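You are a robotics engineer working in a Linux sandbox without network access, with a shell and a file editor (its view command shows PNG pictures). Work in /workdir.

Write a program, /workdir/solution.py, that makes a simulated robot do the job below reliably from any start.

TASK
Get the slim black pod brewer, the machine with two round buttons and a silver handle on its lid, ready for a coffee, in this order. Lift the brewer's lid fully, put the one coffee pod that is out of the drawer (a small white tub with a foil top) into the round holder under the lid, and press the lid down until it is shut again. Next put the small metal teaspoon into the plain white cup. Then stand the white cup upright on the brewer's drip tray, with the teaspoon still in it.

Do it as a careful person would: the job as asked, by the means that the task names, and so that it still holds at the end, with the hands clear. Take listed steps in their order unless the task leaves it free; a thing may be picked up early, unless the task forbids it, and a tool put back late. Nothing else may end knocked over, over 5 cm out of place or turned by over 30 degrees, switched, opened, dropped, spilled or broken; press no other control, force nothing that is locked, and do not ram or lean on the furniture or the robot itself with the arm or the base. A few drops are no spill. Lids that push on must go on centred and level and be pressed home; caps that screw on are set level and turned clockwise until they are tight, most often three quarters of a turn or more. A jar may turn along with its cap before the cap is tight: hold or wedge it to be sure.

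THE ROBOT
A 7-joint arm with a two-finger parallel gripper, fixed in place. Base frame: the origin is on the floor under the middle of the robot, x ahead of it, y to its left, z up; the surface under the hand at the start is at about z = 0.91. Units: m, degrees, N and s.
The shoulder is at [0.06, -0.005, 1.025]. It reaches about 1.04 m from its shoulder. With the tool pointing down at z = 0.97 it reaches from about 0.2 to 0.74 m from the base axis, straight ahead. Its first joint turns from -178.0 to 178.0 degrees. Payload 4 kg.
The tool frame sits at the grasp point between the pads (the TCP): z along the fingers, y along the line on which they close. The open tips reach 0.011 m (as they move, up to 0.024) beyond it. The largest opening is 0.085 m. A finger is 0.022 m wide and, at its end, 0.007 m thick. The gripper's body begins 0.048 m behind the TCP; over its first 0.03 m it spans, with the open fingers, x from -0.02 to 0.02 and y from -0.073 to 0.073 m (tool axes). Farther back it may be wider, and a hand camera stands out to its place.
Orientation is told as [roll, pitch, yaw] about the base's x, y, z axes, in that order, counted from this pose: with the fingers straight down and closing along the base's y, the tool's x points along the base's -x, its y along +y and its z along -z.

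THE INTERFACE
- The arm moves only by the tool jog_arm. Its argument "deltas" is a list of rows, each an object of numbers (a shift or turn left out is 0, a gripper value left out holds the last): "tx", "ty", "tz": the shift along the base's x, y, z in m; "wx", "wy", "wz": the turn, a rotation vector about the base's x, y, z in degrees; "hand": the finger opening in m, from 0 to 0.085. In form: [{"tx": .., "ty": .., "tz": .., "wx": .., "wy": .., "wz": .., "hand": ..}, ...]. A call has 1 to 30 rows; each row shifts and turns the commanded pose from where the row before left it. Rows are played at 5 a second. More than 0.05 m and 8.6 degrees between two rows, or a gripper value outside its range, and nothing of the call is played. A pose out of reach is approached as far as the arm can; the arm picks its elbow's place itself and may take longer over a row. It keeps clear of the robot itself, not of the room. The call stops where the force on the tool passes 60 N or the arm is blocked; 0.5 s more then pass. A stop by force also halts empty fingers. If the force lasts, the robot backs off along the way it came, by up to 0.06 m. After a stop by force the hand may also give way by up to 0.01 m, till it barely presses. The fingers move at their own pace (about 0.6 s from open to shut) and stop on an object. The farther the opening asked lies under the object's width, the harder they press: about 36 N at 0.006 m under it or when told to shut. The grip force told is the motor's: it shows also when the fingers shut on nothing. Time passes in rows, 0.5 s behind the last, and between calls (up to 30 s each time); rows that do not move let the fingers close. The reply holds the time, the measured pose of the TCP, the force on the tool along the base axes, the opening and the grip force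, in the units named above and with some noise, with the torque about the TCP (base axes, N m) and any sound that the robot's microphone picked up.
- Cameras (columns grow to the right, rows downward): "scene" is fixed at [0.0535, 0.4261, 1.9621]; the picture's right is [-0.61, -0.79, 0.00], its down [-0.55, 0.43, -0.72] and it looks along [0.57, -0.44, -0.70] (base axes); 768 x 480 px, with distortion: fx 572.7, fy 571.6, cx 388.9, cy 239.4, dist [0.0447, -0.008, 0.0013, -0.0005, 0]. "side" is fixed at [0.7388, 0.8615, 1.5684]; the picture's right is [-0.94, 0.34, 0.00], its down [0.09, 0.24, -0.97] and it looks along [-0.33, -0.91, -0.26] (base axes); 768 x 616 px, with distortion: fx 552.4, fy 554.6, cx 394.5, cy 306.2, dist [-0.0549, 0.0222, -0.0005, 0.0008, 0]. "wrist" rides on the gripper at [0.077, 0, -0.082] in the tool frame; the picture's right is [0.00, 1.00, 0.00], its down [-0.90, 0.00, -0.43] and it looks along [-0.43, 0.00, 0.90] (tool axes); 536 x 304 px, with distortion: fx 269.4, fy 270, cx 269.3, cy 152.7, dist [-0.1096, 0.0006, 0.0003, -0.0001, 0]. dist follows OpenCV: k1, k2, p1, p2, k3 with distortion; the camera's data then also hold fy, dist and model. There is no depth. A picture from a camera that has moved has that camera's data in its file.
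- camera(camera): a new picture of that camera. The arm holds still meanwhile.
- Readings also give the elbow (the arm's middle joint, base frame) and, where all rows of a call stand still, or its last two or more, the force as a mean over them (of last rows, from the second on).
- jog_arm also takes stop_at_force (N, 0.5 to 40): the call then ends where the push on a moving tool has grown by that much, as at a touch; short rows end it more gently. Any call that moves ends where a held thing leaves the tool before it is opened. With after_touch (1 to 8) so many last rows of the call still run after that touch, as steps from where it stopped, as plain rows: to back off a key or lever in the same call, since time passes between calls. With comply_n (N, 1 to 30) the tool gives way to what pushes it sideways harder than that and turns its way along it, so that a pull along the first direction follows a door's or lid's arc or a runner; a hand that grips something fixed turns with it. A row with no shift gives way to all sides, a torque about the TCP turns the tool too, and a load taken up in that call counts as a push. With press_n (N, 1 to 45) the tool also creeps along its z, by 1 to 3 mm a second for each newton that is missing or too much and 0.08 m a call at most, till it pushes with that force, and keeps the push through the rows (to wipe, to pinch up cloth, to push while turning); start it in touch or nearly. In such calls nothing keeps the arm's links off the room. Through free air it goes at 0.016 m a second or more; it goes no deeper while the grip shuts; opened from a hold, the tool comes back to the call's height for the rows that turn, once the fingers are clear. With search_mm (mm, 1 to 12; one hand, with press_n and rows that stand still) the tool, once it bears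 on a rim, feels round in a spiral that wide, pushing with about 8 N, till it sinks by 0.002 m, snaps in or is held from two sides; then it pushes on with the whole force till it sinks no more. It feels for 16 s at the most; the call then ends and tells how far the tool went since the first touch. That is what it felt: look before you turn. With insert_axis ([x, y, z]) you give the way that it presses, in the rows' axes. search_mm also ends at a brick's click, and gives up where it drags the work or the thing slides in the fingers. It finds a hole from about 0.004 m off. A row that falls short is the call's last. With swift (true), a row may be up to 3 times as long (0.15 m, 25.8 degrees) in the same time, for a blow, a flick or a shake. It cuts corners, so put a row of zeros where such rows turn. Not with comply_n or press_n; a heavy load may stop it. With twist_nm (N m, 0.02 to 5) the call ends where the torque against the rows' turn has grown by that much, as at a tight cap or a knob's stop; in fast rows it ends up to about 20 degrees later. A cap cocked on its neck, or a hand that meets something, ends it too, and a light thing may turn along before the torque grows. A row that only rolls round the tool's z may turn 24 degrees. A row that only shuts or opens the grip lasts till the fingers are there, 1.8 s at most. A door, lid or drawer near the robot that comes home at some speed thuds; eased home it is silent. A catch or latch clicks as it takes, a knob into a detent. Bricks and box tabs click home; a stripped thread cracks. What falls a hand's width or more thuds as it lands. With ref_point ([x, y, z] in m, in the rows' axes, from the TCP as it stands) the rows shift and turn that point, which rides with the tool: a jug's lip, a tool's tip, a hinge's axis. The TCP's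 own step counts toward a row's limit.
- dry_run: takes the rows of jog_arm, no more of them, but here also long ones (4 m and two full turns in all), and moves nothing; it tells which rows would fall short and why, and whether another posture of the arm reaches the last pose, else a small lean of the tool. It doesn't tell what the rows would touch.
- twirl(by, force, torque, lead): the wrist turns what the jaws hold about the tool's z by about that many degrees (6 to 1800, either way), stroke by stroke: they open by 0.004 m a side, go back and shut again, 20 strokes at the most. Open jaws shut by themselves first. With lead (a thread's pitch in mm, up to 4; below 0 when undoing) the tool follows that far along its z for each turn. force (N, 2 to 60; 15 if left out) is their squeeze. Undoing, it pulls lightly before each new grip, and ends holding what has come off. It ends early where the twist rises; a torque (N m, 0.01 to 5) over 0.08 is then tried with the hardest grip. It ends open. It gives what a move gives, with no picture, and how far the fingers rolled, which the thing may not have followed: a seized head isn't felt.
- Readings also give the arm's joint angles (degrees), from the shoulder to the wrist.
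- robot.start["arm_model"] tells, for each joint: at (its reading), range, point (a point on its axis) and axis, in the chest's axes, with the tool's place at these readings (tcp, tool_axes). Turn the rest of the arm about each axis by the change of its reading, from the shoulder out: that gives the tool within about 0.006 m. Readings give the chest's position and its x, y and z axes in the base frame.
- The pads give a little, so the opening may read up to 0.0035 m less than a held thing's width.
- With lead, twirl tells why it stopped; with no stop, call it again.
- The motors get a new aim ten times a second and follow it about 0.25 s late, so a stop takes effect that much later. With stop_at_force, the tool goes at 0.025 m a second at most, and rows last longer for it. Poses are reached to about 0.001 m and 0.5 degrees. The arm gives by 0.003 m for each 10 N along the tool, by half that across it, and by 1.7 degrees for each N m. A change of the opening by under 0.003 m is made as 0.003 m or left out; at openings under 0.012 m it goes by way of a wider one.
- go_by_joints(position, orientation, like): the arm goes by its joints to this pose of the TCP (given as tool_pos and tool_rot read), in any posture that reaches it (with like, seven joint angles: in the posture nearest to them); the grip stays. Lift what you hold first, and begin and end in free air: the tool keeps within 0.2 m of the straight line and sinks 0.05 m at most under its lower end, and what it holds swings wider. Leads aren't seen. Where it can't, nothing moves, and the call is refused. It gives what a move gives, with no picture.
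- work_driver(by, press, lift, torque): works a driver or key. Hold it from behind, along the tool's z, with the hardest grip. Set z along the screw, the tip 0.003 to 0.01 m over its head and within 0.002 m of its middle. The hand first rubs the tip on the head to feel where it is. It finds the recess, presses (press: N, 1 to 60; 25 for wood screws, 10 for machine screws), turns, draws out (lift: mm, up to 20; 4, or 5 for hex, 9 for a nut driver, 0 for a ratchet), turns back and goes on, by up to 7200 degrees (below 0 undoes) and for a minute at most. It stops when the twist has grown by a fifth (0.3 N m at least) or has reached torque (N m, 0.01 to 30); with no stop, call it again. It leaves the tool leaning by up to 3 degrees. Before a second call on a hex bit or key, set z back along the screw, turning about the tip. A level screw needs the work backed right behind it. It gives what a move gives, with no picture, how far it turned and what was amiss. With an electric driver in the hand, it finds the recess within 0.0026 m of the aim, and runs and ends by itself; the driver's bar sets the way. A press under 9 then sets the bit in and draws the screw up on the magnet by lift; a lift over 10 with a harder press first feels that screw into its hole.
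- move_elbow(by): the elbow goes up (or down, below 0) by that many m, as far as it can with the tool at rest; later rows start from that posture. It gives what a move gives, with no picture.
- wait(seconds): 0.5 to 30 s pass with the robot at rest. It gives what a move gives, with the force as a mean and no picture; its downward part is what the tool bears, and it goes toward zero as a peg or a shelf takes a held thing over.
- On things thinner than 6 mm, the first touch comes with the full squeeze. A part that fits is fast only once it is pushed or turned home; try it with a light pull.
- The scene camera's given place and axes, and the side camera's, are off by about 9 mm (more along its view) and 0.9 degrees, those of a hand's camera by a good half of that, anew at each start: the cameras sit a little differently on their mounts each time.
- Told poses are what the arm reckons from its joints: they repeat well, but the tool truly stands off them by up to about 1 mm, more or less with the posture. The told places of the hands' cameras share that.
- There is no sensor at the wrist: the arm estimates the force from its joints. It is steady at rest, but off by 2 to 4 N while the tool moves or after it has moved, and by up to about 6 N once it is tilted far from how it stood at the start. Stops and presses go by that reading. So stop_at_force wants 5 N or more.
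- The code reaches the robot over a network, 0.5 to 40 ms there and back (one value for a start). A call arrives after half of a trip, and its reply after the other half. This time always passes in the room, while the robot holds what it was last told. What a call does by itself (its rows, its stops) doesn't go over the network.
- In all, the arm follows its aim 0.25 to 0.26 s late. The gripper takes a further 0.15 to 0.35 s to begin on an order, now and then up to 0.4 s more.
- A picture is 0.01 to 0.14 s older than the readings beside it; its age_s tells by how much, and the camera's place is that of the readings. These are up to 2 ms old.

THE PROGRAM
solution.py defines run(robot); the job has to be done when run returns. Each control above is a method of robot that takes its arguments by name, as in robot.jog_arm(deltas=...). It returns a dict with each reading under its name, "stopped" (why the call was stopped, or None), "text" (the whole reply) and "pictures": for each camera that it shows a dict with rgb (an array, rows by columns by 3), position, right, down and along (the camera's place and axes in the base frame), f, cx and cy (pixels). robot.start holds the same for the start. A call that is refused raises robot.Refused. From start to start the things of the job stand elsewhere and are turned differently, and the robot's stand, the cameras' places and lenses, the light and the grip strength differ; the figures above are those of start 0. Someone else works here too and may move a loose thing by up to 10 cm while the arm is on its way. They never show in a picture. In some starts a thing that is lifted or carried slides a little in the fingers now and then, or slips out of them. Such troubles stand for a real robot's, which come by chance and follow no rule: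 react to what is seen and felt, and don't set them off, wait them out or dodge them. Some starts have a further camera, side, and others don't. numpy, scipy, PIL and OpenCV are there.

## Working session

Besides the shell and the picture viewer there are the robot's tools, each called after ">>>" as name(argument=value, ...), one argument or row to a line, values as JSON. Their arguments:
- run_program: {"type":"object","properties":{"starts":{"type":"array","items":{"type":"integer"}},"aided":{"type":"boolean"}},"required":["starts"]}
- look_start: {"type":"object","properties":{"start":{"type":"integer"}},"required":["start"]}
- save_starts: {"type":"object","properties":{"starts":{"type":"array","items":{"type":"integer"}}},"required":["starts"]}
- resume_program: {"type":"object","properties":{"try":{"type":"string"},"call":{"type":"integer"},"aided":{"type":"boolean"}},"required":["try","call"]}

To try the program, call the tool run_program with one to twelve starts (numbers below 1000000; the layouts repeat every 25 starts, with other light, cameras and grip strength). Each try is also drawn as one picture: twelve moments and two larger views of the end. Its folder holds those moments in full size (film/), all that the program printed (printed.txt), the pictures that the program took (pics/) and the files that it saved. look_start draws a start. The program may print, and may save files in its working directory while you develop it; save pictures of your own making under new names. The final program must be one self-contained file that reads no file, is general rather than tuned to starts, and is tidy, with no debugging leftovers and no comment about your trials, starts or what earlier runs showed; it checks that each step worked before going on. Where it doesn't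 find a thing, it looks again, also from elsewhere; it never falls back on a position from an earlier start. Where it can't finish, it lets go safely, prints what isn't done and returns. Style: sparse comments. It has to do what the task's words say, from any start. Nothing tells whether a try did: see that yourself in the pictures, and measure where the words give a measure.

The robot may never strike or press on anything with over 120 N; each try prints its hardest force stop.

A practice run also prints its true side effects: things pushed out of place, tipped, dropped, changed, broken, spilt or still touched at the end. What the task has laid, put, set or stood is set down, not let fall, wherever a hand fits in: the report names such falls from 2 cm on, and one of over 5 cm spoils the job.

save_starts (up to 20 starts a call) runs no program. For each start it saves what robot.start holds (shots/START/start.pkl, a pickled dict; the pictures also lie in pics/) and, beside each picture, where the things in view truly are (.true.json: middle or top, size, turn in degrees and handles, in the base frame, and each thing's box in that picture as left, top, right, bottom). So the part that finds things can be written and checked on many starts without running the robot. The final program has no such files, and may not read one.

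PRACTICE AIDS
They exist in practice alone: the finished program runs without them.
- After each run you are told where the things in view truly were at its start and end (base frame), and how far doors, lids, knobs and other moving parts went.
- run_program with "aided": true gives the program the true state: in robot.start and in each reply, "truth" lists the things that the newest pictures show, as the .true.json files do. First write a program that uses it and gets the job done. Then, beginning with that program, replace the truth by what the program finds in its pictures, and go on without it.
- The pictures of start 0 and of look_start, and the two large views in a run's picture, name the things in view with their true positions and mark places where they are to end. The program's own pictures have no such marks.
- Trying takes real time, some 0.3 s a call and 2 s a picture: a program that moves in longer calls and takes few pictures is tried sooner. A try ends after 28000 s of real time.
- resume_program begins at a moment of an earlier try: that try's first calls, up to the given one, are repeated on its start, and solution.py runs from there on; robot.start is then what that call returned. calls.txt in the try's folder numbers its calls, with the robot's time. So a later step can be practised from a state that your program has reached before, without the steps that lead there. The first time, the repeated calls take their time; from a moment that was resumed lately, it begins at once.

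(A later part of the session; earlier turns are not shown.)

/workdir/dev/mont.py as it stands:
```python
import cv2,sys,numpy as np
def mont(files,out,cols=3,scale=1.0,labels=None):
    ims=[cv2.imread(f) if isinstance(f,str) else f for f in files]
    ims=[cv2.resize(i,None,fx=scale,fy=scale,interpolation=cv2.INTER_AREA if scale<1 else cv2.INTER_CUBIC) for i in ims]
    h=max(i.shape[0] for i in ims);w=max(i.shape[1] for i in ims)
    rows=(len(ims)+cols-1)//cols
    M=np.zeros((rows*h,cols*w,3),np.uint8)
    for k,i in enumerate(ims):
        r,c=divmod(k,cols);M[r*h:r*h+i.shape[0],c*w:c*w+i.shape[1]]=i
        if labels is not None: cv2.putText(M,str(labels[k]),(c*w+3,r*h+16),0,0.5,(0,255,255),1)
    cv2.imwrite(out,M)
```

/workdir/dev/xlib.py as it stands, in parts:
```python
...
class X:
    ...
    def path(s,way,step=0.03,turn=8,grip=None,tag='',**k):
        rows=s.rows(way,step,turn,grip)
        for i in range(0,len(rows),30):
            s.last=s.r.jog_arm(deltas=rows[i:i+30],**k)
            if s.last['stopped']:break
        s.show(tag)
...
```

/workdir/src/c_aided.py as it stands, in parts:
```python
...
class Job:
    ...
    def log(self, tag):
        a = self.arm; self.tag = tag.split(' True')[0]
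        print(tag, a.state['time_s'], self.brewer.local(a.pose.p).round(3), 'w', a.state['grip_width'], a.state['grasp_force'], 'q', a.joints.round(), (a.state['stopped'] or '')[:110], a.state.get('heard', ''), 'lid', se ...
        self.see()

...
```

>>> run_program(
  starts=[6,8,9,10,11,12,13,14,15,16,17,18],
  aided=true,
)

```text
start 6: the program ran to its end; ended at 128 s after 89 calls; force stops 0; side effects: none; picture: runs/010_start6/film.png
truly, at the start (base frame, m): brewer lid middle [0.642, 0.171, 1.272], turned to 0.0 degrees (shut 0.0, open 80.0); dark roast pod middle [0.615, 0.198, 1.043], turned 135.0 degrees; teaspoon middle [0.573, 0.049, 1.007], turned 135.0 degrees; coffee cup middle [0.481, 0.141, 1.053], turned 135.0 degrees; brewer's drip tray top [0.631, 0.182, 1.022], turned 135.0 degrees; dishwasher tablet middle [0.468, -0.154, 0.922], turned 135.0 degrees; dishwasher tablet middle [0.511, -0.197, 0.922], turned 135.0 degrees; dishwasher tablet middle [0.437, -0.185, 0.922], turned 135.0 degrees; tablet tray middle [0.474, -0.191, 0.922], turned 135.0 degrees; dishwasher tablet middle [0.479, -0.228, 0.922], turned 135.0 degrees; pod stand middle [0.606, 0.118, 0.962], turned -135.0 degrees; pod brewer middle [0.679, 0.134, 1.131], turned -135.0 degrees; blue tumbler middle [0.339, -0.339, 0.992], turned 135.0 degrees; brewer tank middle [0.734, 0.079, 1.25], turned -135.0 degrees; pod drawer middle [0.564, 0.161, 0.939], slid to 0.0 (shut 0.0, open 0.25); large cup button middle [0.614, 0.168, 1.286], slid to -0.0 (shut 0.0, open 0.002)
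truly, at the end (base frame, m): brewer lid middle [0.642, 0.171, 1.272], turned to -0.0 degrees (shut 0.0, open 80.0); dark roast pod middle [0.632, 0.18, 1.229], turned 144.0 degrees; brewer top [0.633, 0.18, 1.207], turned -135.0 degrees; teaspoon middle [0.643, 0.197, 1.088], turned 135.0 degrees; coffee cup middle [0.631, 0.183, 1.069], turned 135.0 degrees; brewer's drip tray top [0.631, 0.182, 1.022], turned 135.0 degrees; pod drawer middle [0.564, 0.161, 0.939], slid to 0.0 (shut 0.0, open 0.25); pod stand middle [0.606, 0.118, 0.962], turned -135.0 degrees; pod brewer middle [0.679, 0.134, 1.131], turned -135.0 degrees; large cup button middle [0.614, 0.168, 1.286], slid to -0.0 (shut 0.0, open 0.002); small cup button middle [0.645, 0.199, 1.286], slid to -0.0 (shut 0.0, open 0.002); ice button middle [0.773, 0.337, 1.18], slid to -0.0 (shut 0.0, open 0.002); white cloth middle [0.502, 0.423, 0.921], its own corners [[0.477, 0.528, 0.921], [0.477, 0.527, 0.923], [0.586, 0.363, 0.923], [0.589, 0.364, 0.921]], 58% lying open; sealed water jug middle [0.684, 0.49, 1.047], turned -135.0 degrees; brewer tank middle [0.734, 0.079, 1.25], turned -135.0 degrees; ice maker middle [0.849, 0.262, 1.072], turned -135.0 degrees
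truly, parts that move: brewer lid turns from 0 (shut) to 80 (open) degrees: 0 at the start, 0 to 80 on the way, -0 at the end; pod drawer slides from 0 (shut) to 250 (open) mm: 0 at the start, 0 to 0 on the way, 0 at the end; large cup button slides from 0 (shut) to 2 (open) mm: -0 at the start, -0 to -0 on the way, -0 at the end; small cup button slides from 0 (shut) to 2 (open) mm: -0 at the start, -0 to -0 on the way, -0 at the end; ice button slides from 0 (shut) to 2 (open) mm: -0 at the start, -0 to -0 on the way, -0 at the end; ice maker lid turns from 0 (shut) to 85 (open) degrees: -0 at the start, -0 to -0 on the way, -0 at the end

start 8: the program ran to its end; ended at 150 s after 98 calls; force stops 0; side effects: none; picture: runs/010_start8/film.png
truly, at the start (base frame, m): brewer lid middle [0.483, 0.425, 1.272], turned to 0.0 degrees (shut 0.0, open 80.0); dark roast pod middle [0.445, 0.425, 1.043], turned -180.0 degrees; teaspoon middle [0.52, 0.29, 1.007], turned -180.0 degrees; coffee cup middle [0.39, 0.29, 1.053], turned 180.0 degrees; brewer's drip tray top [0.467, 0.425, 1.022], turned 180.0 degrees; dishwasher tablet middle [0.59, 0.072, 0.922], turned -180.0 degrees; dishwasher tablet middle [0.59, 0.028, 0.922], turned -180.0 degrees; tablet tray middle [0.62, 0.05, 0.922], turned -180.0 degrees; dishwasher tablet middle [0.65, 0.072, 0.922], turned -180.0 degrees; dishwasher tablet middle [0.65, 0.028, 0.922], turned -180.0 degrees; blue tumbler middle [0.629, -0.15, 0.992], turned 180.0 degrees; pod stand middle [0.495, 0.363, 0.962], turned -90.0 degrees; pod drawer middle [0.435, 0.362, 0.939], slid to 0.0 (shut 0.0, open 0.25); pod brewer middle [0.535, 0.425, 1.131], turned -90.0 degrees; large cup button middle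 [0.465, 0.403, 1.286], slid to -0.0 (shut 0.0, open 0.002); brewer tank middle [0.613, 0.425, 1.25], turned -90.0 degrees
truly, at the end (base frame, m): brewer lid middle [0.483, 0.425, 1.272], turned to -0.0 degrees (shut 0.0, open 80.0); dark roast pod middle [0.47, 0.424, 1.229], turned -169.0 degrees; brewer top [0.47, 0.425, 1.207], turned -90.0 degrees; teaspoon middle [0.465, 0.442, 1.087], turned -180.0 degrees; coffee cup middle [0.466, 0.424, 1.069], turned -180.0 degrees; brewer's drip tray top [0.467, 0.425, 1.022], turned 180.0 degrees; pod drawer middle [0.435, 0.362, 0.939], slid to 0.0 (shut 0.0, open 0.25); pod stand middle [0.495, 0.363, 0.962], turned -90.0 degrees; pod brewer middle [0.535, 0.425, 1.131], turned -90.0 degrees; large cup button middle [0.465, 0.403, 1.286], slid to -0.0 (shut 0.0, open 0.002); small cup button middle [0.465, 0.447, 1.286], slid to -0.0 (shut 0.0, open 0.002); ice button middle [0.458, 0.635, 1.18], slid to -0.0 (shut 0.0, open 0.002); sealed water jug middle [0.287, 0.68, 1.047], turned -90.0 degrees; brewer tank middle [0.613, 0.425, 1.25], turned -90.0 degrees; ice maker middle [0.565, 0.635, 1.072], turned -90.0 degrees; ice maker lid middle [0.562, 0.635, 1.241], turned to -0.0 degrees (shut 0.0, open 85.0)
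truly, parts that move: brewer lid turns from 0 (shut) to 80 (open) degrees: 0 at the start, 0 to 80 on the way, -0 at the end; pod drawer slides from 0 (shut) to 250 (open) mm: 0 at the start, 0 to 0 on the way, 0 at the end; large cup button slides from 0 (shut) to 2 (open) mm: -0 at the start, -0 to -0 on the way, -0 at the end; small cup button slides from 0 (shut) to 2 (open) mm: -0 at the start, -0 to -0 on the way, -0 at the end; ice button slides from 0 (shut) to 2 (open) mm: -0 at the start, -0 to -0 on the way, -0 at the end; ice maker lid turns from 0 (shut) to 85 (open) degrees: -0 at the start, -0 to -0 on the way, -0 at the end

start 9: the program ran to its end; ended at 34 s after 28 calls; force stops 0; side effects: none; picture: runs/010_start9/film.png
truly, at the start (base frame, m): brewer lid middle [0.642, 0.171, 1.272], turned to 0.0 degrees (shut 0.0, open 80.0); dark roast pod middle [0.615, 0.198, 1.043], turned 135.0 degrees; teaspoon middle [0.573, 0.049, 1.007], turned 135.0 degrees; coffee cup middle [0.481, 0.141, 1.053], turned 135.0 degrees; brewer's drip tray top [0.631, 0.182, 1.022], turned 135.0 degrees; dishwasher tablet middle [0.468, -0.154, 0.922], turned 135.0 degrees; dishwasher tablet middle [0.511, -0.197, 0.922], turned 135.0 degrees; dishwasher tablet middle [0.437, -0.185, 0.922], turned 135.0 degrees; tablet tray middle [0.474, -0.191, 0.922], turned 135.0 degrees; dishwasher tablet middle [0.479, -0.228, 0.922], turned 135.0 degrees; pod stand middle [0.606, 0.118, 0.962], turned -135.0 degrees; pod brewer middle [0.679, 0.134, 1.131], turned -135.0 degrees; blue tumbler middle [0.339, -0.339, 0.992], turned 135.0 degrees; brewer tank middle [0.734, 0.079, 1.25], turned -135.0 degrees; pod drawer middle [0.564,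 0.161, 0.939], slid to 0.0 (shut 0.0, open 0.25); large cup button middle [0.614, 0.168, 1.286], slid to -0.0 (shut 0.0, open 0.002)
truly, at the end (base frame, m): brewer lid middle [0.663, 0.15, 1.342], turned to 80.0 degrees (shut 0.0, open 80.0); dark roast pod middle [0.574, 0.25, 1.027], turned 145.0 degrees; teaspoon middle [0.573, 0.049, 1.007], turned 135.0 degrees; coffee cup middle [0.481, 0.141, 1.053], turned 135.0 degrees; brewer's drip tray top [0.631, 0.183, 1.022], turned 135.0 degrees; large cup button middle [0.656, 0.126, 1.362], slid to -0.0 (shut 0.0, open 0.002); small cup button middle [0.687, 0.157, 1.362], slid to -0.0 (shut 0.0, open 0.002); brewer tank middle [0.734, 0.079, 1.25], turned -135.0 degrees; ice button middle [0.773, 0.337, 1.18], slid to -0.0 (shut 0.0, open 0.002); pod brewer middle [0.679, 0.134, 1.131], turned -135.0 degrees; ice maker lid middle [0.846, 0.264, 1.241], turned to -0.0 degrees (shut 0.0, open 85.0); pod stand middle [0.606, 0.118, 0.962], turned -135.0 degrees; garlic jar middle [0.663, 0.154, 1.677], turned -150.0 degrees; coffee pod box middle [0.798, -0.051, 1.332], turned -135.0 degrees; sealed water jug middle [0.684, 0.49, 1.047], turned -135.0 degrees; oil spray canister middle [0.859, 0.011, 1.372], turned -135.0 degrees
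truly, parts that move: brewer lid turns from 0 (shut) to 80 (open) degrees: 0 at the start, 0 to 80 on the way, 80 at the end; pod drawer slides from 0 (shut) to 250 (open) mm: 0 at the start, 0 to 0 on the way, 0 at the end; large cup button slides from 0 (shut) to 2 (open) mm: -0 at the start, -0 to -0 on the way, -0 at the end; small cup button slides from 0 (shut) to 2 (open) mm: -0 at the start, -0 to -0 on the way, -0 at the end; ice button slides from 0 (shut) to 2 (open) mm: -0 at the start, -0 to -0 on the way, -0 at the end; ice maker lid turns from 0 (shut) to 85 (open) degrees: -0 at the start, -0 to -0 on the way, -0 at the end

start 10: the program ran to its end; ended at 122 s after 89 calls; force stops 0; side effects: none; picture: runs/010_start10/film.png
truly, at the start (base frame, m): brewer lid middle [0.571, 0.1, 1.272], turned to 0.0 degrees (shut 0.0, open 80.0); dark roast pod middle [0.544, 0.127, 1.043], turned 135.0 degrees; teaspoon middle [0.502, -0.021, 1.007], turned 135.0 degrees; coffee cup middle [0.41, 0.071, 1.053], turned 135.0 degrees; brewer's drip tray top [0.56, 0.112, 1.022], turned 135.0 degrees; pod brewer middle [0.608, 0.064, 1.131], turned -135.0 degrees; dishwasher tablet middle [0.397, -0.225, 0.922], turned 135.0 degrees; pod stand middle [0.536, 0.048, 0.962], turned -135.0 degrees; dishwasher tablet middle [0.44, -0.267, 0.922], turned 135.0 degrees; tablet tray middle [0.403, -0.262, 0.922], turned 135.0 degrees; brewer tank middle [0.663, 0.008, 1.25], turned -135.0 degrees; dishwasher tablet middle [0.366, -0.256, 0.922], turned 135.0 degrees; dishwasher tablet middle [0.409, -0.298, 0.922], turned 135.0 degrees; large cup button middle [0.543, 0.098, 1.286], slid to -0.0 (shut 0.0, open 0.002); pod drawer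 middle [0.493, 0.09, 0.939], slid to 0.0 (shut 0.0, open 0.25); coffee pod box middle [0.727, -0.122, 1.332], turned -135.0 degrees
truly, at the end (base frame, m): brewer lid middle [0.571, 0.1, 1.272], turned to -0.0 degrees (shut 0.0, open 80.0); dark roast pod middle [0.562, 0.11, 1.229], turned 143.0 degrees; brewer top [0.562, 0.11, 1.207], turned -135.0 degrees; teaspoon middle [0.571, 0.125, 1.087], turned 135.0 degrees; coffee cup middle [0.56, 0.112, 1.069], turned 135.0 degrees; brewer's drip tray top [0.56, 0.112, 1.022], turned 135.0 degrees; pod drawer middle [0.493, 0.09, 0.939], slid to 0.0 (shut 0.0, open 0.25); pod stand middle [0.536, 0.048, 0.962], turned -135.0 degrees; pod brewer middle [0.608, 0.064, 1.131], turned -135.0 degrees; small cup button middle [0.574, 0.129, 1.286], slid to -0.0 (shut 0.0, open 0.002); large cup button middle [0.543, 0.098, 1.286], slid to -0.0 (shut 0.0, open 0.002); ice button middle [0.702, 0.267, 1.18], slid to -0.0 (shut 0.0, open 0.002); white cloth middle [0.431, 0.353, 0.921], its own corners [[0.406, 0.457, 0.921], [0.406, 0.456, 0.923], [0.516, 0.292, 0.923], [0.518, 0.293, 0.921]], 58% lying open; sealed water jug middle [0.613, 0.419, 1.047], turned -135.0 degrees; brewer tank middle [0.663, 0.008, 1.25], turned -135.0 degrees; ice maker middle [0.778, 0.191, 1.072], turned -135.0 degrees
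truly, parts that move: brewer lid turns from 0 (shut) to 80 (open) degrees: 0 at the start, 0 to 80 on the way, -0 at the end; large cup button slides from 0 (shut) to 2 (open) mm: -0 at the start, -0 to -0 on the way, -0 at the end; pod drawer slides from 0 (shut) to 250 (open) mm: 0 at the start, 0 to 0 on the way, 0 at the end; small cup button slides from 0 (shut) to 2 (open) mm: -0 at the start, -0 to -0 on the way, -0 at the end; ice button slides from 0 (shut) to 2 (open) mm: -0 at the start, -0 to -0 on the way, -0 at the end; ice maker lid turns from 0 (shut) to 85 (open) degrees: -0 at the start, -0 to -0 on the way, -0 at the end

start 11: the program ran to its end; ended at 145 s after 98 calls; force stops 0; side effects: none; picture: runs/010_start11/film.png
truly, at the start (base frame, m): brewer lid middle [0.483, 0.425, 1.272], turned to 0.0 degrees (shut 0.0, open 80.0); dark roast pod middle [0.445, 0.425, 1.043], turned -180.0 degrees; teaspoon middle [0.52, 0.29, 1.007], turned -180.0 degrees; coffee cup middle [0.39, 0.29, 1.053], turned 180.0 degrees; brewer's drip tray top [0.467, 0.425, 1.022], turned 180.0 degrees; dishwasher tablet middle [0.59, 0.072, 0.922], turned -180.0 degrees; dishwasher tablet middle [0.59, 0.028, 0.922], turned -180.0 degrees; tablet tray middle [0.62, 0.05, 0.922], turned -180.0 degrees; dishwasher tablet middle [0.65, 0.072, 0.922], turned -180.0 degrees; dishwasher tablet middle [0.65, 0.028, 0.922], turned -180.0 degrees; decaf pod middle [0.37, 0.292, 0.95], turned -100.0 degrees; blue tumbler middle [0.629, -0.15, 0.992], turned 180.0 degrees; pod stand middle [0.495, 0.363, 0.962], turned -90.0 degrees; pod drawer middle [0.435, 0.362, 0.939], slid to 0.0 (shut 0.0, open 0.25); pod brewer middle [0.535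, 0.425, 1.131], turned -90.0 degrees; hazelnut pod middle [0.37, 0.362, 0.95], turned -140.0 degrees
truly, at the end (base frame, m): brewer lid middle [0.483, 0.425, 1.272], turned to -0.0 degrees (shut 0.0, open 80.0); dark roast pod middle [0.47, 0.425, 1.229], turned -174.0 degrees; brewer top [0.47, 0.425, 1.207], turned -90.0 degrees; teaspoon middle [0.467, 0.445, 1.089], turned 178.0 degrees; coffee cup middle [0.466, 0.425, 1.069], turned 180.0 degrees; brewer's drip tray top [0.467, 0.425, 1.022], turned 180.0 degrees; hazelnut pod middle [0.37, 0.362, 0.95], turned -140.0 degrees; pod drawer middle [0.435, 0.362, 0.939], slid to 0.0 (shut 0.0, open 0.25); decaf pod middle [0.37, 0.292, 0.95], turned -100.0 degrees; pod stand middle [0.495, 0.363, 0.962], turned -90.0 degrees; pod brewer middle [0.535, 0.425, 1.131], turned -90.0 degrees; small cup button middle [0.465, 0.447, 1.286], slid to -0.0 (shut 0.0, open 0.002); large cup button middle [0.465, 0.403, 1.286], slid to -0.0 (shut 0.0, open 0.002); ice button middle [0.458, 0.635, 1.18], slid to -0.0 (shut 0.0, open 0.002); sealed water jug middle [0.287, 0.68, 1.047], turned -90.0 degrees; brewer tank middle [0.613, 0.425, 1.25], turned -90.0 degrees
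truly, parts that move: brewer lid turns from 0 (shut) to 80 (open) degrees: 0 at the start, 0 to 80 on the way, -0 at the end; pod drawer slides from 0 (shut) to 250 (open) mm: 0 at the start, 0 to 0 on the way, 0 at the end; large cup button slides from 0 (shut) to 2 (open) mm: -0 at the start, -0 to -0 on the way, -0 at the end; small cup button slides from 0 (shut) to 2 (open) mm: -0 at the start, -0 to -0 on the way, -0 at the end; ice button slides from 0 (shut) to 2 (open) mm: -0 at the start, -0 to -0 on the way, -0 at the end; ice maker lid turns from 0 (shut) to 85 (open) degrees: -0 at the start, -0 to -0 on the way, -0 at the end

start 12: the program ran to its end; ended at 94 s after 67 calls; force stops 0; side effects: none; picture: runs/010_start12/film.png
truly, at the start (base frame, m): brewer lid middle [0.642, 0.171, 1.272], turned to 0.0 degrees (shut 0.0, open 80.0); dark roast pod middle [0.615, 0.198, 1.043], turned 135.0 degrees; teaspoon middle [0.573, 0.049, 1.007], turned 135.0 degrees; coffee cup middle [0.481, 0.141, 1.053], turned 135.0 degrees; brewer's drip tray top [0.631, 0.182, 1.022], turned 135.0 degrees; dishwasher tablet middle [0.468, -0.154, 0.922], turned 135.0 degrees; dishwasher tablet middle [0.511, -0.197, 0.922], turned 135.0 degrees; dishwasher tablet middle [0.437, -0.185, 0.922], turned 135.0 degrees; tablet tray middle [0.474, -0.191, 0.922], turned 135.0 degrees; dishwasher tablet middle [0.479, -0.228, 0.922], turned 135.0 degrees; pod stand middle [0.606, 0.118, 0.962], turned -135.0 degrees; pod brewer middle [0.679, 0.134, 1.131], turned -135.0 degrees; blue tumbler middle [0.339, -0.339, 0.992], turned 135.0 degrees; brewer tank middle [0.734, 0.079, 1.25], turned -135.0 degrees; pod drawer middle [0.564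, 0.161, 0.939], slid to 0.0 (shut 0.0, open 0.25); large cup button middle [0.614, 0.168, 1.286], slid to -0.0 (shut 0.0, open 0.002)
truly, at the end (base frame, m): brewer lid middle [0.642, 0.171, 1.272], turned to -0.0 degrees (shut 0.0, open 80.0); dark roast pod middle [0.632, 0.18, 1.229], turned 141.0 degrees; teaspoon middle [0.565, 0.032, 1.007], turned -50.0 degrees; coffee cup middle [0.481, 0.141, 1.053], turned 135.0 degrees; brewer's drip tray top [0.631, 0.182, 1.022], turned 135.0 degrees; pod brewer middle [0.679, 0.134, 1.131], turned -135.0 degrees; pod stand middle [0.606, 0.118, 0.962], turned -135.0 degrees; brewer tank middle [0.734, 0.079, 1.25], turned -135.0 degrees; large cup button middle [0.614, 0.168, 1.286], slid to -0.0 (shut 0.0, open 0.002); pod drawer middle [0.564, 0.161, 0.939], slid to 0.0 (shut 0.0, open 0.25); small cup button middle [0.645, 0.199, 1.286], slid to -0.0 (shut 0.0, open 0.002); dishwasher tablet middle [0.468, -0.154, 0.922], turned 135.0 degrees; coffee pod box middle [0.798, -0.051, 1.332], turned -135.0 degrees; dishwasher tablet middle [0.511, -0.197, 0.922], turned 135.0 degrees; tablet tray middle [0.474, -0.191, 0.922], turned 135.0 degrees; ice button middle [0.773, 0.337, 1.18], slid to -0.0 (shut 0.0, open 0.002)
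truly, parts that move: brewer lid turns from 0 (shut) to 80 (open) degrees: 0 at the start, 0 to 80 on the way, -0 at the end; pod drawer slides from 0 (shut) to 250 (open) mm: 0 at the start, 0 to 0 on the way, 0 at the end; large cup button slides from 0 (shut) to 2 (open) mm: -0 at the start, -0 to -0 on the way, -0 at the end; small cup button slides from 0 (shut) to 2 (open) mm: -0 at the start, -0 to -0 on the way, -0 at the end; ice button slides from 0 (shut) to 2 (open) mm: -0 at the start, -0 to -0 on the way, -0 at the end; ice maker lid turns from 0 (shut) to 85 (open) degrees: -0 at the start, -0 to -0 on the way, -0 at the end

start 13: the program ran to its end; ended at 126 s after 89 calls; force stops 0; side effects: none; picture: runs/010_start13/film.png
truly, at the start (base frame, m): brewer lid middle [0.571, 0.1, 1.272], turned to 0.0 degrees (shut 0.0, open 80.0); dark roast pod middle [0.544, 0.127, 1.043], turned 135.0 degrees; teaspoon middle [0.502, -0.021, 1.007], turned 135.0 degrees; coffee cup middle [0.41, 0.071, 1.053], turned 135.0 degrees; brewer's drip tray top [0.56, 0.112, 1.022], turned 135.0 degrees; pod brewer middle [0.608, 0.064, 1.131], turned -135.0 degrees; dishwasher tablet middle [0.397, -0.225, 0.922], turned 135.0 degrees; pod stand middle [0.536, 0.048, 0.962], turned -135.0 degrees; dishwasher tablet middle [0.44, -0.267, 0.922], turned 135.0 degrees; tablet tray middle [0.403, -0.262, 0.922], turned 135.0 degrees; brewer tank middle [0.663, 0.008, 1.25], turned -135.0 degrees; dishwasher tablet middle [0.366, -0.256, 0.922], turned 135.0 degrees; dishwasher tablet middle [0.409, -0.298, 0.922], turned 135.0 degrees; large cup button middle [0.543, 0.098, 1.286], slid to -0.0 (shut 0.0, open 0.002); pod drawer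 middle [0.493, 0.09, 0.939], slid to 0.0 (shut 0.0, open 0.25); coffee pod box middle [0.727, -0.122, 1.332], turned -135.0 degrees
truly, at the end (base frame, m): brewer lid middle [0.571, 0.1, 1.272], turned to -0.0 degrees (shut 0.0, open 80.0); dark roast pod middle [0.562, 0.111, 1.229], turned 139.0 degrees; brewer top [0.562, 0.11, 1.207], turned -135.0 degrees; teaspoon middle [0.575, 0.123, 1.088], turned 129.0 degrees; coffee cup middle [0.56, 0.112, 1.069], turned 134.0 degrees; brewer's drip tray top [0.56, 0.112, 1.022], turned 135.0 degrees; pod drawer middle [0.493, 0.09, 0.939], slid to 0.0 (shut 0.0, open 0.25); pod stand middle [0.536, 0.048, 0.962], turned -135.0 degrees; pod brewer middle [0.608, 0.064, 1.131], turned -135.0 degrees; small cup button middle [0.574, 0.129, 1.286], slid to -0.0 (shut 0.0, open 0.002); large cup button middle [0.543, 0.098, 1.286], slid to -0.0 (shut 0.0, open 0.002); ice button middle [0.702, 0.267, 1.18], slid to -0.0 (shut 0.0, open 0.002); sealed water jug middle [0.613, 0.419, 1.047], turned -135.0 degrees; brewer tank middle [0.663, 0.008, 1.25], turned -135.0 degrees; ice maker middle [0.778, 0.191, 1.072], turned -135.0 degrees; ice maker lid middle [0.776, 0.193, 1.241], turned to -0.0 degrees (shut 0.0, open 85.0)
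truly, parts that move: brewer lid turns from 0 (shut) to 80 (open) degrees: 0 at the start, 0 to 80 on the way, -0 at the end; large cup button slides from 0 (shut) to 2 (open) mm: -0 at the start, -0 to -0 on the way, -0 at the end; pod drawer slides from 0 (shut) to 250 (open) mm: 0 at the start, 0 to 0 on the way, 0 at the end; small cup button slides from 0 (shut) to 2 (open) mm: -0 at the start, -0 to -0 on the way, -0 at the end; ice button slides from 0 (shut) to 2 (open) mm: -0 at the start, -0 to -0 on the way, -0 at the end; ice maker lid turns from 0 (shut) to 85 (open) degrees: -0 at the start, -0 to -0 on the way, -0 at the end

start 14: the program ran to its end; ended at 147 s after 98 calls; force stops 0; side effects: none; picture: runs/010_start14/film.png
truly, at the start (base frame, m): brewer lid middle [0.483, 0.425, 1.272], turned to 0.0 degrees (shut 0.0, open 80.0); dark roast pod middle [0.445, 0.425, 1.043], turned -180.0 degrees; teaspoon middle [0.52, 0.29, 1.007], turned -180.0 degrees; coffee cup middle [0.39, 0.29, 1.053], turned 180.0 degrees; brewer's drip tray top [0.467, 0.425, 1.022], turned 180.0 degrees; dishwasher tablet middle [0.59, 0.072, 0.922], turned -180.0 degrees; dishwasher tablet middle [0.59, 0.028, 0.922], turned -180.0 degrees; tablet tray middle [0.62, 0.05, 0.922], turned -180.0 degrees; dishwasher tablet middle [0.65, 0.072, 0.922], turned -180.0 degrees; dishwasher tablet middle [0.65, 0.028, 0.922], turned -180.0 degrees; decaf pod middle [0.37, 0.292, 0.95], turned -100.0 degrees; blue tumbler middle [0.629, -0.15, 0.992], turned 180.0 degrees; pod stand middle [0.495, 0.363, 0.962], turned -90.0 degrees; pod drawer middle [0.435, 0.362, 0.939], slid to 0.0 (shut 0.0, open 0.25); pod brewer middle [0.535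, 0.425, 1.131], turned -90.0 degrees; hazelnut pod middle [0.37, 0.362, 0.95], turned -140.0 degrees
truly, at the end (base frame, m): brewer lid middle [0.483, 0.425, 1.272], turned to -0.0 degrees (shut 0.0, open 80.0); dark roast pod middle [0.471, 0.425, 1.229], turned -175.0 degrees; brewer top [0.47, 0.425, 1.207], turned -90.0 degrees; teaspoon middle [0.469, 0.443, 1.088], turned 178.0 degrees; coffee cup middle [0.467, 0.425, 1.069], turned 180.0 degrees; brewer's drip tray top [0.467, 0.425, 1.022], turned 180.0 degrees; hazelnut pod middle [0.37, 0.362, 0.95], turned -140.0 degrees; pod drawer middle [0.435, 0.362, 0.939], slid to 0.0 (shut 0.0, open 0.25); decaf pod middle [0.37, 0.292, 0.95], turned -100.0 degrees; pod stand middle [0.495, 0.363, 0.962], turned -90.0 degrees; pod brewer middle [0.535, 0.425, 1.131], turned -90.0 degrees; large cup button middle [0.465, 0.403, 1.286], slid to -0.0 (shut 0.0, open 0.002); small cup button middle [0.465, 0.447, 1.286], slid to -0.0 (shut 0.0, open 0.002); ice button middle [0.458, 0.635, 1.18], slid to -0.0 (shut 0.0, open 0.002); sealed water jug middle [0.287, 0.68, 1.047], turned -90.0 degrees; brewer tank middle [0.613, 0.425, 1.25], turned -90.0 degrees
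truly, parts that move: brewer lid turns from 0 (shut) to 80 (open) degrees: 0 at the start, 0 to 80 on the way, -0 at the end; pod drawer slides from 0 (shut) to 250 (open) mm: 0 at the start, 0 to 0 on the way, 0 at the end; large cup button slides from 0 (shut) to 2 (open) mm: -0 at the start, -0 to -0 on the way, -0 at the end; small cup button slides from 0 (shut) to 2 (open) mm: -0 at the start, -0 to -0 on the way, -0 at the end; ice button slides from 0 (shut) to 2 (open) mm: -0 at the start, -0 to -0 on the way, -0 at the end; ice maker lid turns from 0 (shut) to 85 (open) degrees: -0 at the start, -0 to -0 on the way, -0 at the end

start 15: the program ran to its end; ended at 119 s after 89 calls; force stops 0; side effects: none; picture: runs/010_start15/film.png
truly, at the start (base frame, m): brewer lid middle [0.642, 0.171, 1.272], turned to 0.0 degrees (shut 0.0, open 80.0); dark roast pod middle [0.615, 0.198, 1.043], turned 135.0 degrees; teaspoon middle [0.573, 0.049, 1.007], turned 135.0 degrees; coffee cup middle [0.481, 0.141, 1.053], turned 135.0 degrees; brewer's drip tray top [0.631, 0.182, 1.022], turned 135.0 degrees; dishwasher tablet middle [0.468, -0.154, 0.922], turned 135.0 degrees; dishwasher tablet middle [0.511, -0.197, 0.922], turned 135.0 degrees; dishwasher tablet middle [0.437, -0.185, 0.922], turned 135.0 degrees; tablet tray middle [0.474, -0.191, 0.922], turned 135.0 degrees; dishwasher tablet middle [0.479, -0.228, 0.922], turned 135.0 degrees; pod stand middle [0.606, 0.118, 0.962], turned -135.0 degrees; pod brewer middle [0.679, 0.134, 1.131], turned -135.0 degrees; blue tumbler middle [0.339, -0.339, 0.992], turned 135.0 degrees; brewer tank middle [0.734, 0.079, 1.25], turned -135.0 degrees; pod drawer middle [0.564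, 0.161, 0.939], slid to 0.0 (shut 0.0, open 0.25); large cup button middle [0.614, 0.168, 1.286], slid to -0.0 (shut 0.0, open 0.002)
truly, at the end (base frame, m): brewer lid middle [0.642, 0.171, 1.272], turned to -0.0 degrees (shut 0.0, open 80.0); dark roast pod middle [0.632, 0.18, 1.229], turned 138.0 degrees; brewer top [0.633, 0.18, 1.207], turned -135.0 degrees; teaspoon middle [0.643, 0.194, 1.087], turned 136.0 degrees; coffee cup middle [0.631, 0.182, 1.069], turned 135.0 degrees; brewer's drip tray top [0.631, 0.182, 1.022], turned 135.0 degrees; pod drawer middle [0.564, 0.161, 0.939], slid to 0.0 (shut 0.0, open 0.25); pod stand middle [0.606, 0.118, 0.962], turned -135.0 degrees; pod brewer middle [0.679, 0.134, 1.131], turned -135.0 degrees; large cup button middle [0.614, 0.168, 1.286], slid to -0.0 (shut 0.0, open 0.002); small cup button middle [0.645, 0.199, 1.286], slid to -0.0 (shut 0.0, open 0.002); ice button middle [0.773, 0.337, 1.18], slid to -0.0 (shut 0.0, open 0.002); white cloth middle [0.502, 0.423, 0.921], its own corners [[0.477, 0.528, 0.921], [0.477, 0.527, 0.923], [0.586, 0.363, 0.923], [0.589, 0.364, 0.921]], 58% lying open; sealed water jug middle [0.684, 0.49, 1.047], turned -135.0 degrees; brewer tank middle [0.734, 0.079, 1.25], turned -135.0 degrees; ice maker middle [0.849, 0.262, 1.072], turned -135.0 degrees
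truly, parts that move: brewer lid turns from 0 (shut) to 80 (open) degrees: 0 at the start, 0 to 80 on the way, -0 at the end; pod drawer slides from 0 (shut) to 250 (open) mm: 0 at the start, 0 to 0 on the way, 0 at the end; large cup button slides from 0 (shut) to 2 (open) mm: -0 at the start, -0 to -0 on the way, -0 at the end; small cup button slides from 0 (shut) to 2 (open) mm: -0 at the start, -0 to -0 on the way, -0 at the end; ice button slides from 0 (shut) to 2 (open) mm: -0 at the start, -0 to -0 on the way, -0 at the end; ice maker lid turns from 0 (shut) to 85 (open) degrees: -0 at the start, -0 to -0 on the way, -0 at the end

start 16: the program ran to its end; ended at 123 s after 89 calls; force stops 0; side effects: none; picture: runs/010_start16/film.png
truly, at the start (base frame, m): brewer lid middle [0.571, 0.1, 1.272], turned to 0.0 degrees (shut 0.0, open 80.0); dark roast pod middle [0.544, 0.127, 1.043], turned 135.0 degrees; teaspoon middle [0.502, -0.021, 1.007], turned 135.0 degrees; coffee cup middle [0.41, 0.071, 1.053], turned 135.0 degrees; brewer's drip tray top [0.56, 0.112, 1.022], turned 135.0 degrees; pod brewer middle [0.608, 0.064, 1.131], turned -135.0 degrees; dishwasher tablet middle [0.397, -0.225, 0.922], turned 135.0 degrees; pod stand middle [0.536, 0.048, 0.962], turned -135.0 degrees; dishwasher tablet middle [0.44, -0.267, 0.922], turned 135.0 degrees; tablet tray middle [0.403, -0.262, 0.922], turned 135.0 degrees; brewer tank middle [0.663, 0.008, 1.25], turned -135.0 degrees; dishwasher tablet middle [0.366, -0.256, 0.922], turned 135.0 degrees; dishwasher tablet middle [0.409, -0.298, 0.922], turned 135.0 degrees; large cup button middle [0.543, 0.098, 1.286], slid to -0.0 (shut 0.0, open 0.002); pod drawer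 middle [0.493, 0.09, 0.939], slid to 0.0 (shut 0.0, open 0.25); decaf pod middle [0.397, 0.086, 0.95], turned -145.0 degrees
truly, at the end (base frame, m): brewer lid middle [0.572, 0.101, 1.272], turned to -0.0 degrees (shut 0.0, open 80.0); dark roast pod middle [0.563, 0.11, 1.229], turned 143.0 degrees; brewer top [0.562, 0.11, 1.207], turned -135.0 degrees; teaspoon middle [0.57, 0.126, 1.087], turned 138.0 degrees; coffee cup middle [0.56, 0.112, 1.069], turned 136.0 degrees; brewer's drip tray top [0.56, 0.112, 1.022], turned 135.0 degrees; hazelnut pod middle [0.447, 0.136, 0.95], turned 175.0 degrees; pod drawer middle [0.493, 0.09, 0.939], slid to 0.0 (shut 0.0, open 0.25); decaf pod middle [0.397, 0.086, 0.95], turned -145.0 degrees; pod stand middle [0.536, 0.048, 0.962], turned -135.0 degrees; pod brewer middle [0.608, 0.064, 1.131], turned -135.0 degrees; large cup button middle [0.543, 0.098, 1.286], slid to -0.0 (shut 0.0, open 0.002); small cup button middle [0.575, 0.129, 1.286], slid to -0.0 (shut 0.0, open 0.002); ice button middle [0.702, 0.267, 1.18], slid to -0.0 (shut 0.0, open 0.002); sealed water jug middle [0.613, 0.419, 1.047], turned -135.0 degrees; brewer tank middle [0.663, 0.009, 1.25], turned -135.0 degrees
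truly, parts that move: brewer lid turns from 0 (shut) to 80 (open) degrees: 0 at the start, 0 to 80 on the way, -0 at the end; large cup button slides from 0 (shut) to 2 (open) mm: -0 at the start, -0 to -0 on the way, -0 at the end; pod drawer slides from 0 (shut) to 250 (open) mm: 0 at the start, 0 to 0 on the way, 0 at the end; small cup button slides from 0 (shut) to 2 (open) mm: -0 at the start, -0 to -0 on the way, -0 at the end; ice button slides from 0 (shut) to 2 (open) mm: -0 at the start, -0 to -0 on the way, -0 at the end; ice maker lid turns from 0 (shut) to 85 (open) degrees: -0 at the start, -0 to -0 on the way, -0 at the end

start 17: the program ran to its end; ended at 143 s after 98 calls; force stops 0; side effects: none; picture: runs/010_start17/film.png
truly, at the start (base frame, m): brewer lid middle [0.483, 0.425, 1.272], turned to 0.0 degrees (shut 0.0, open 80.0); dark roast pod middle [0.445, 0.425, 1.043], turned -180.0 degrees; teaspoon middle [0.52, 0.29, 1.007], turned -180.0 degrees; coffee cup middle [0.39, 0.29, 1.053], turned 180.0 degrees; brewer's drip tray top [0.467, 0.425, 1.022], turned 180.0 degrees; dishwasher tablet middle [0.59, 0.072, 0.922], turned -180.0 degrees; dishwasher tablet middle [0.59, 0.028, 0.922], turned -180.0 degrees; tablet tray middle [0.62, 0.05, 0.922], turned -180.0 degrees; dishwasher tablet middle [0.65, 0.072, 0.922], turned -180.0 degrees; dishwasher tablet middle [0.65, 0.028, 0.922], turned -180.0 degrees; decaf pod middle [0.37, 0.292, 0.95], turned -100.0 degrees; blue tumbler middle [0.629, -0.15, 0.992], turned 180.0 degrees; pod stand middle [0.495, 0.363, 0.962], turned -90.0 degrees; pod drawer middle [0.435, 0.362, 0.939], slid to 0.0 (shut 0.0, open 0.25); pod brewer middle [0.535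, 0.425, 1.131], turned -90.0 degrees; hazelnut pod middle [0.37, 0.362, 0.95], turned -140.0 degrees
truly, at the end (base frame, m): brewer lid middle [0.483, 0.425, 1.272], turned to -0.0 degrees (shut 0.0, open 80.0); dark roast pod middle [0.47, 0.425, 1.229], turned -173.0 degrees; brewer top [0.47, 0.425, 1.207], turned -90.0 degrees; teaspoon middle [0.469, 0.443, 1.088], turned 180.0 degrees; coffee cup middle [0.468, 0.424, 1.069], turned 180.0 degrees; brewer's drip tray top [0.467, 0.425, 1.022], turned 180.0 degrees; hazelnut pod middle [0.37, 0.362, 0.95], turned -140.0 degrees; pod drawer middle [0.435, 0.362, 0.939], slid to 0.0 (shut 0.0, open 0.25); decaf pod middle [0.37, 0.292, 0.95], turned -100.0 degrees; pod stand middle [0.495, 0.363, 0.962], turned -90.0 degrees; pod brewer middle [0.535, 0.425, 1.131], turned -90.0 degrees; large cup button middle [0.465, 0.403, 1.286], slid to -0.0 (shut 0.0, open 0.002); small cup button middle [0.465, 0.447, 1.286], slid to -0.0 (shut 0.0, open 0.002); ice button middle [0.458, 0.635, 1.18], slid to -0.0 (shut 0.0, open 0.002); white cloth middle [0.205, 0.504, 0.921], its own corners [[0.114, 0.56, 0.921], [0.115, 0.559, 0.923], [0.308, 0.522, 0.923], [0.309, 0.523, 0.921]], 58% lying open; sealed water jug middle [0.287, 0.68, 1.047], turned -90.0 degrees
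truly, parts that move: brewer lid turns from 0 (shut) to 80 (open) degrees: 0 at the start, 0 to 80 on the way, -0 at the end; pod drawer slides from 0 (shut) to 250 (open) mm: 0 at the start, 0 to 0 on the way, 0 at the end; large cup button slides from 0 (shut) to 2 (open) mm: -0 at the start, -0 to -0 on the way, -0 at the end; small cup button slides from 0 (shut) to 2 (open) mm: -0 at the start, -0 to -0 on the way, -0 at the end; ice button slides from 0 (shut) to 2 (open) mm: -0 at the start, -0 to -0 on the way, -0 at the end; ice maker lid turns from 0 (shut) to 85 (open) degrees: -0 at the start, -0 to -0 on the way, -0 at the end

start 18: the program ran to its end; ended at 120 s after 93 calls; force stops 0; side effects: none; picture: runs/010_start18/film.png
truly, at the start (base frame, m): brewer lid middle [0.642, 0.171, 1.272], turned to 0.0 degrees (shut 0.0, open 80.0); dark roast pod middle [0.615, 0.198, 1.043], turned 135.0 degrees; teaspoon middle [0.573, 0.049, 1.007], turned 135.0 degrees; coffee cup middle [0.481, 0.141, 1.053], turned 135.0 degrees; brewer's drip tray top [0.631, 0.182, 1.022], turned 135.0 degrees; dishwasher tablet middle [0.468, -0.154, 0.922], turned 135.0 degrees; dishwasher tablet middle [0.511, -0.197, 0.922], turned 135.0 degrees; dishwasher tablet middle [0.437, -0.185, 0.922], turned 135.0 degrees; tablet tray middle [0.474, -0.191, 0.922], turned 135.0 degrees; dishwasher tablet middle [0.479, -0.228, 0.922], turned 135.0 degrees; pod stand middle [0.606, 0.118, 0.962], turned -135.0 degrees; pod brewer middle [0.679, 0.134, 1.131], turned -135.0 degrees; blue tumbler middle [0.339, -0.339, 0.992], turned 135.0 degrees; brewer tank middle [0.734, 0.079, 1.25], turned -135.0 degrees; pod drawer middle [0.564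, 0.161, 0.939], slid to 0.0 (shut 0.0, open 0.25); large cup button middle [0.614, 0.168, 1.286], slid to -0.0 (shut 0.0, open 0.002)
truly, at the end (base frame, m): brewer lid middle [0.634, 0.18, 1.272], turned to -0.0 degrees (shut 0.0, open 80.0); dark roast pod middle [0.625, 0.189, 1.229], turned 153.0 degrees; brewer top [0.624, 0.189, 1.207], turned -134.0 degrees; teaspoon middle [0.645, 0.194, 1.087], turned 135.0 degrees; coffee cup middle [0.632, 0.182, 1.069], turned 136.0 degrees; brewer's drip tray top [0.622, 0.191, 1.022], turned 136.0 degrees; pod drawer middle [0.564, 0.161, 0.939], slid to 0.0 (shut 0.0, open 0.25); pod brewer middle [0.671, 0.144, 1.131], turned -134.0 degrees; pod stand middle [0.606, 0.118, 0.962], turned -135.0 degrees; small cup button middle [0.636, 0.208, 1.286], slid to -0.0 (shut 0.0, open 0.002); large cup button middle [0.605, 0.177, 1.286], slid to -0.0 (shut 0.0, open 0.002); ice button middle [0.773, 0.337, 1.18], slid to -0.0 (shut 0.0, open 0.002); white cloth middle [0.502, 0.423, 0.921], its own corners [[0.477, 0.528, 0.921], [0.477, 0.527, 0.923], [0.586, 0.363, 0.923], [0.589, 0.364, 0.921]], 58% lying open; sealed water jug middle [0.684, 0.49, 1.047], turned -135.0 degrees; brewer tank middle [0.727, 0.091, 1.25], turned -134.0 degrees; ice maker middle [0.849, 0.262, 1.072], turned -135.0 degrees
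truly, parts that move: brewer lid turns from 0 (shut) to 80 (open) degrees: 0 at the start, 0 to 80 on the way, -0 at the end; pod drawer slides from 0 (shut) to 250 (open) mm: 0 at the start, 0 to 0 on the way, 0 at the end; large cup button slides from 0 (shut) to 2 (open) mm: -0 at the start, -0 to -0 on the way, -0 at the end; small cup button slides from 0 (shut) to 2 (open) mm: -0 at the start, -0 to -0 on the way, -0 at the end; ice button slides from 0 (shut) to 2 (open) mm: -0 at the start, -0 to -0 on the way, -0 at the end; ice maker lid turns from 0 (shut) to 85 (open) degrees: -0 at the start, -0 to -0 on the way, -0 at the end
```

```bash
cd /workdir; cat > dev/dist.py <<'E'
import sys,glob,re,numpy as np
for d in sorted(glob.glob('/workdir/runs/009*')+glob.glob('/workdir/runs/010*'),key=lambda x:int(x.split('start')[1])):
    f=glob.glob(d+'/log.txt') or [d+'/printed.txt']
    L=open(f[0]).read().split('\n');held=None;tag='';last={};out=[];tool={}
    for l in L:
        m=re.match(r'\s+(dark roast pod|teaspoon|coffee cup) \[(.*?)\] (\S+) (\S+) in tool \[(.*?)\]',l)
        if not m:
            if l and not l.startswith(' '):
                tag=' '.join(l.split()[:2])
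                if l.startswith('grip'):held=True;tool={}
                if l.startswith('release'):held=None
                if 'left the tool' in l: out.append('LEFT '+l[:45])
            continue
        n=m[1];p=np.array(m[2].split(),float);t=np.array(m[5].split(),float)
        if held:
            if np.linalg.norm(t)<.06 or n in tool:
                if n in tool and np.linalg.norm(t-tool[n][0])>.003: out.append(f'slide {n[-6:]} @{tag} {tool[n]} -> {t} yaw {m[3]} tilt {m[4]} at {p}')
                tool[n]=(t,m[3],m[4])
        elif n in last and np.linalg.norm(p[:2]-last[n][:2])>.005 and not tag.startswith('release'): out.append(f'moved {n[-6:]} @{tag} {last[n]} -> {p} yaw {m[3]} tilt {m[4]}')
        last[n]=p
    print(d[-7:]);[print('   ',o.replace('array','').replace('  ',' ')) for o in out]
E
python3 dev/dist.py; grep -n -B3 -A8 'press True' runs/010_start18/log.txt | cut -c1-160
```

```text
_start0
    moved st pod @prepod 23.1 [0.089 0.  0.038] -> [0.062 0.006 0.038] yaw 0 tilt 0
    moved st pod @prepod 24.0 [0.059 0.006 0.038] -> [0.033 0.013 0.038] yaw -1 tilt 0
    slide st pod @carry 32.0 (([-0.025, -0.  , 0.015]), '-1', '1') -> [-0.025 0.001 0.007] yaw 2 tilt 24 at [0.17 0.002 0.291]
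    slide st pod @down 34.4 (([-0.025, 0.002, 0.008]), '2', '24') -> [-0.021 0.003 0.005] yaw 2 tilt 33 at [0.069 0.003 0.272]
    moved aspoon @swing cuplook [0.149 0.113 0.066] -> [0.15 0.103 0.066] yaw -6 tilt 64
    moved ee cup @swing cuplook [0.147 0.132 0.048] -> [0.15 0.12 0.048] yaw -6 tilt 0
_start2
    moved st pod @prepod 34.4 [ 0.09 -0.   0.038] -> [ 0.036 -0.004 0.038] yaw -1 tilt 0
_start3
    moved aspoon @swing cuplook [0.145 0.117 0.066] -> [0.146 0.107 0.066] yaw -4 tilt 64
    moved ee cup @swing cuplook [0.146 0.134 0.048] -> [0.147 0.124 0.048] yaw -4 tilt 0
_start4
_start5
    LEFT carry 40.7 [0.176 0.004 0.224] w 0.0368 0.0 q
    slide st pod @carry 40.7 (([-0.026, -0.  , 0.014]), '0', '1') -> [-0.195 0.001 0.053] yaw 5 tilt 0 at [0.165 0.004 0.022]
_start6
_start7
_start8
_start9
    LEFT carry 31.4 [0.172 0.  0.317] w 0.0364 0.1 q
    slide st pod @carry 31.4 (([-0.025, -0.001, 0.014]), '0', '0') -> [-0.283 -0.001 0.071] yaw 9 tilt 6 at [ 0.163 -0.001 0.025]
    slide st pod @carry 31.4 (([-0.283, -0.001, 0.071]), '9', '6') -> [-0.283 -0.005 0.076] yaw 10 tilt 3 at [ 0.158 -0.006 0.024]
    slide st pod @carry 31.4 (([-0.283, -0.005, 0.076]), '10', '3') -> [-0.285 -0.007 0.078] yaw 10 tilt 0 at [ 0.156 -0.008 0.022]
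start10
start11
    slide aspoon @lift 112.2 (([ 0.045, -0.  , 0.011]), '0', '0') -> [ 0.046 -0.   0.015] yaw 0 tilt 5 at [0.015 0.135 0.027]
start12
    LEFT carry 91.3 [0.014 0.126 0.124] w 0.0 21.9 q [
    slide aspoon @carry 91.3 (([0.044, 0.  , 0.012]), '0', '0') -> [ 0.062 -0.006 0.109] yaw 175 tilt 179 at [0.008 0.153 0.002]
start13
    slide ee cup @carry 116.7 (([-0.022, -0.001, 0.004]), '0', '0') -> [-0.025 0.   0.006] yaw 0 tilt 2 at [0.144 0.135 0.071]
    slide aspoon @carry 120.7 (([-0.007, -0.017, 0.008]), '-6', '65') -> [-0.  -0.018 0.006] yaw -6 tilt 66 at [ 0.065 -0.017 0.094]
    slide ee cup @carry 120.7 (([-0.025, 0.  , 0.006]), '0', '2') -> [-0.019 0.   0.005] yaw 0 tilt 1 at [0.068 0.001 0.075]
start14
start15
start16
start17
start18
    moved st pod @prepod 23.1 [0.091 0.  0.038] -> [0.037 0.001 0.038] yaw -1 tilt 0
    moved st pod @prepod 24.2 [0.035 0.001 0.038] -> [0.028 0.001 0.038] yaw -1 tilt 0
    slide st pod @carry 32.8 (([-0.026, -0.001, 0.014]), '0', '1') -> [-0.025 0.001 0.005] yaw 4 tilt 30 at [0.175 0.007 0.292]
    slide st pod @down 35.0 (([-0.026, 0.001, 0.004]), '4', '30') -> [-0.022 0.002 0.002] yaw 4 tilt 36 at [0.073 0.005 0.273]
42-hook 55.2 [0.129 0.019 0.383] w 0.0 28.8 q [ 66. -12.  46. 103. -76.  14.  86.]   lid 74.7
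43-       dark roast pod [ 0.062 -0.     0.262] 1 54 in tool [-0.118  0.05   0.039]
44-       pod brewer ((0.671, 0.144, 1.131), -134.0, 0)
45:swing press True cost 1.07 want [ 53.  17.   0.  59.  68.  83. -73.] 66.4 [0.115 0.006 0.39 ] w 0.0 29.2 q [ 53.  17.   1.  59.  67.  83. -72.]   lid 40.2
46-press 68.5 [0.145 0.005 0.297] w 0.0 29.4 q [ 57.  17.   0.  76.  70.  81. -90.]   lid 40.2
47-       dark roast pod [ 0.064 -0.     0.224] 17 0 in tool [-0.042  0.021  0.099]
48-home 71.5 [0.144 0.005 0.283] w 0.0 29.0 q [ 57.  17.   0.  79.  71.  80. -94.] stopped in row 12: the force on the tool changed by as much as was asked; the
49-away 72.7 [0.188 0.029 0.31 ] w 0.0852 0.0 q [ 61.  15.  -2.  76.  70.  88. -91.]   lid -0.0
50-swing spoonlook True cost 0.18 want [  62.   17.    0.   87.   57.   97. -111.] 74.4 [0.189 0.119 0.19 ] w 0.0852 0.0 q [  61.   17.   -1.   87.   57.   97. 
51-spoonlook2 75.9 [0.09 0.15 0.17] w 0.0852 0.0 q [  49.   11.    4.   94.   55.   82. -103.]   lid -0.0
52-swing prespoon True cost 0.43 want [  -1.   20.   -0.   72.  -12.   77. -133.] 82.3 [0.004 0.123 0.11 ] w 0.0348 0.0 q [   0.   20.    2.   72.  -13.   77. -
53-spoon 84.0 [0.004 0.097 0.036] w 0.0348 0.1 q [   2.   24.    2.   79.  -14.   65. -131.]   lid -0.0
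```

```bash
cd /workdir/dev; cat > data.py <<'E'
import json,glob,numpy as np,cv2,os
def shots(run):
    d=glob.glob(f'/workdir/runs/{run}')[0]
    S=json.load(open(d+'/shots.json'));F=[f for f in sorted(glob.glob(d+'/pics/*.png')) if not os.path.basename(f).startswith('000')]
    assert len(S)==len(F),(len(S),len(F))
    for s,f in zip(S,F):
        s['file']=f;s['pic']=json.load(open(f[:-4]+'.json'));s['pic']['rgb']=cv2.imread(f)[:,:,::-1].copy()
    return S
RUNS=[os.path.basename(d) for d in sorted(glob.glob('/workdir/runs/010*'),key=lambda x:int(x.split('start')[1]))]
def gam(rgb,g=.7): return (255*(rgb[:,:,::-1]/255.)**g).astype(np.uint8)
E
python3 -c "
from data import *
from mont import mont
S=shots('010_start6');print([(i,s['tag']) for i,s in enumerate(S)])
mont([gam(s['pic']['rgb']) for s in S if s['cam']=='wrist'][:24],'../v/a.png',4,.85,[str(i)+s['tag'] for i,s in enumerate(S) if s['cam']=='wrist'])
"
```

```text
[(0, 'swing look'), (1, 'swing look'), (2, 'look2'), (3, 'back'), (4, 'swing podlook'), (5, 'prepod'), (6, 'pod'), (7, 'grip'), (8, 'carry'), (9, 'away'), (10, 'away'), (11, 'swing spoonlook'), (12, 'spoonlook2'), (13, 'swing prespoon'), (14, 'spoon'), (15, 'grip'), (16, 'lift'), (17, 'lift'), (18, 'carry'), (19, 'carry'), (20, 'clear'), (21, 'swing cuplook'), (22, 'precup'), (23, 'cup'), (24, 'grip'), (25, 'carry'), (26, 'away')]
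```

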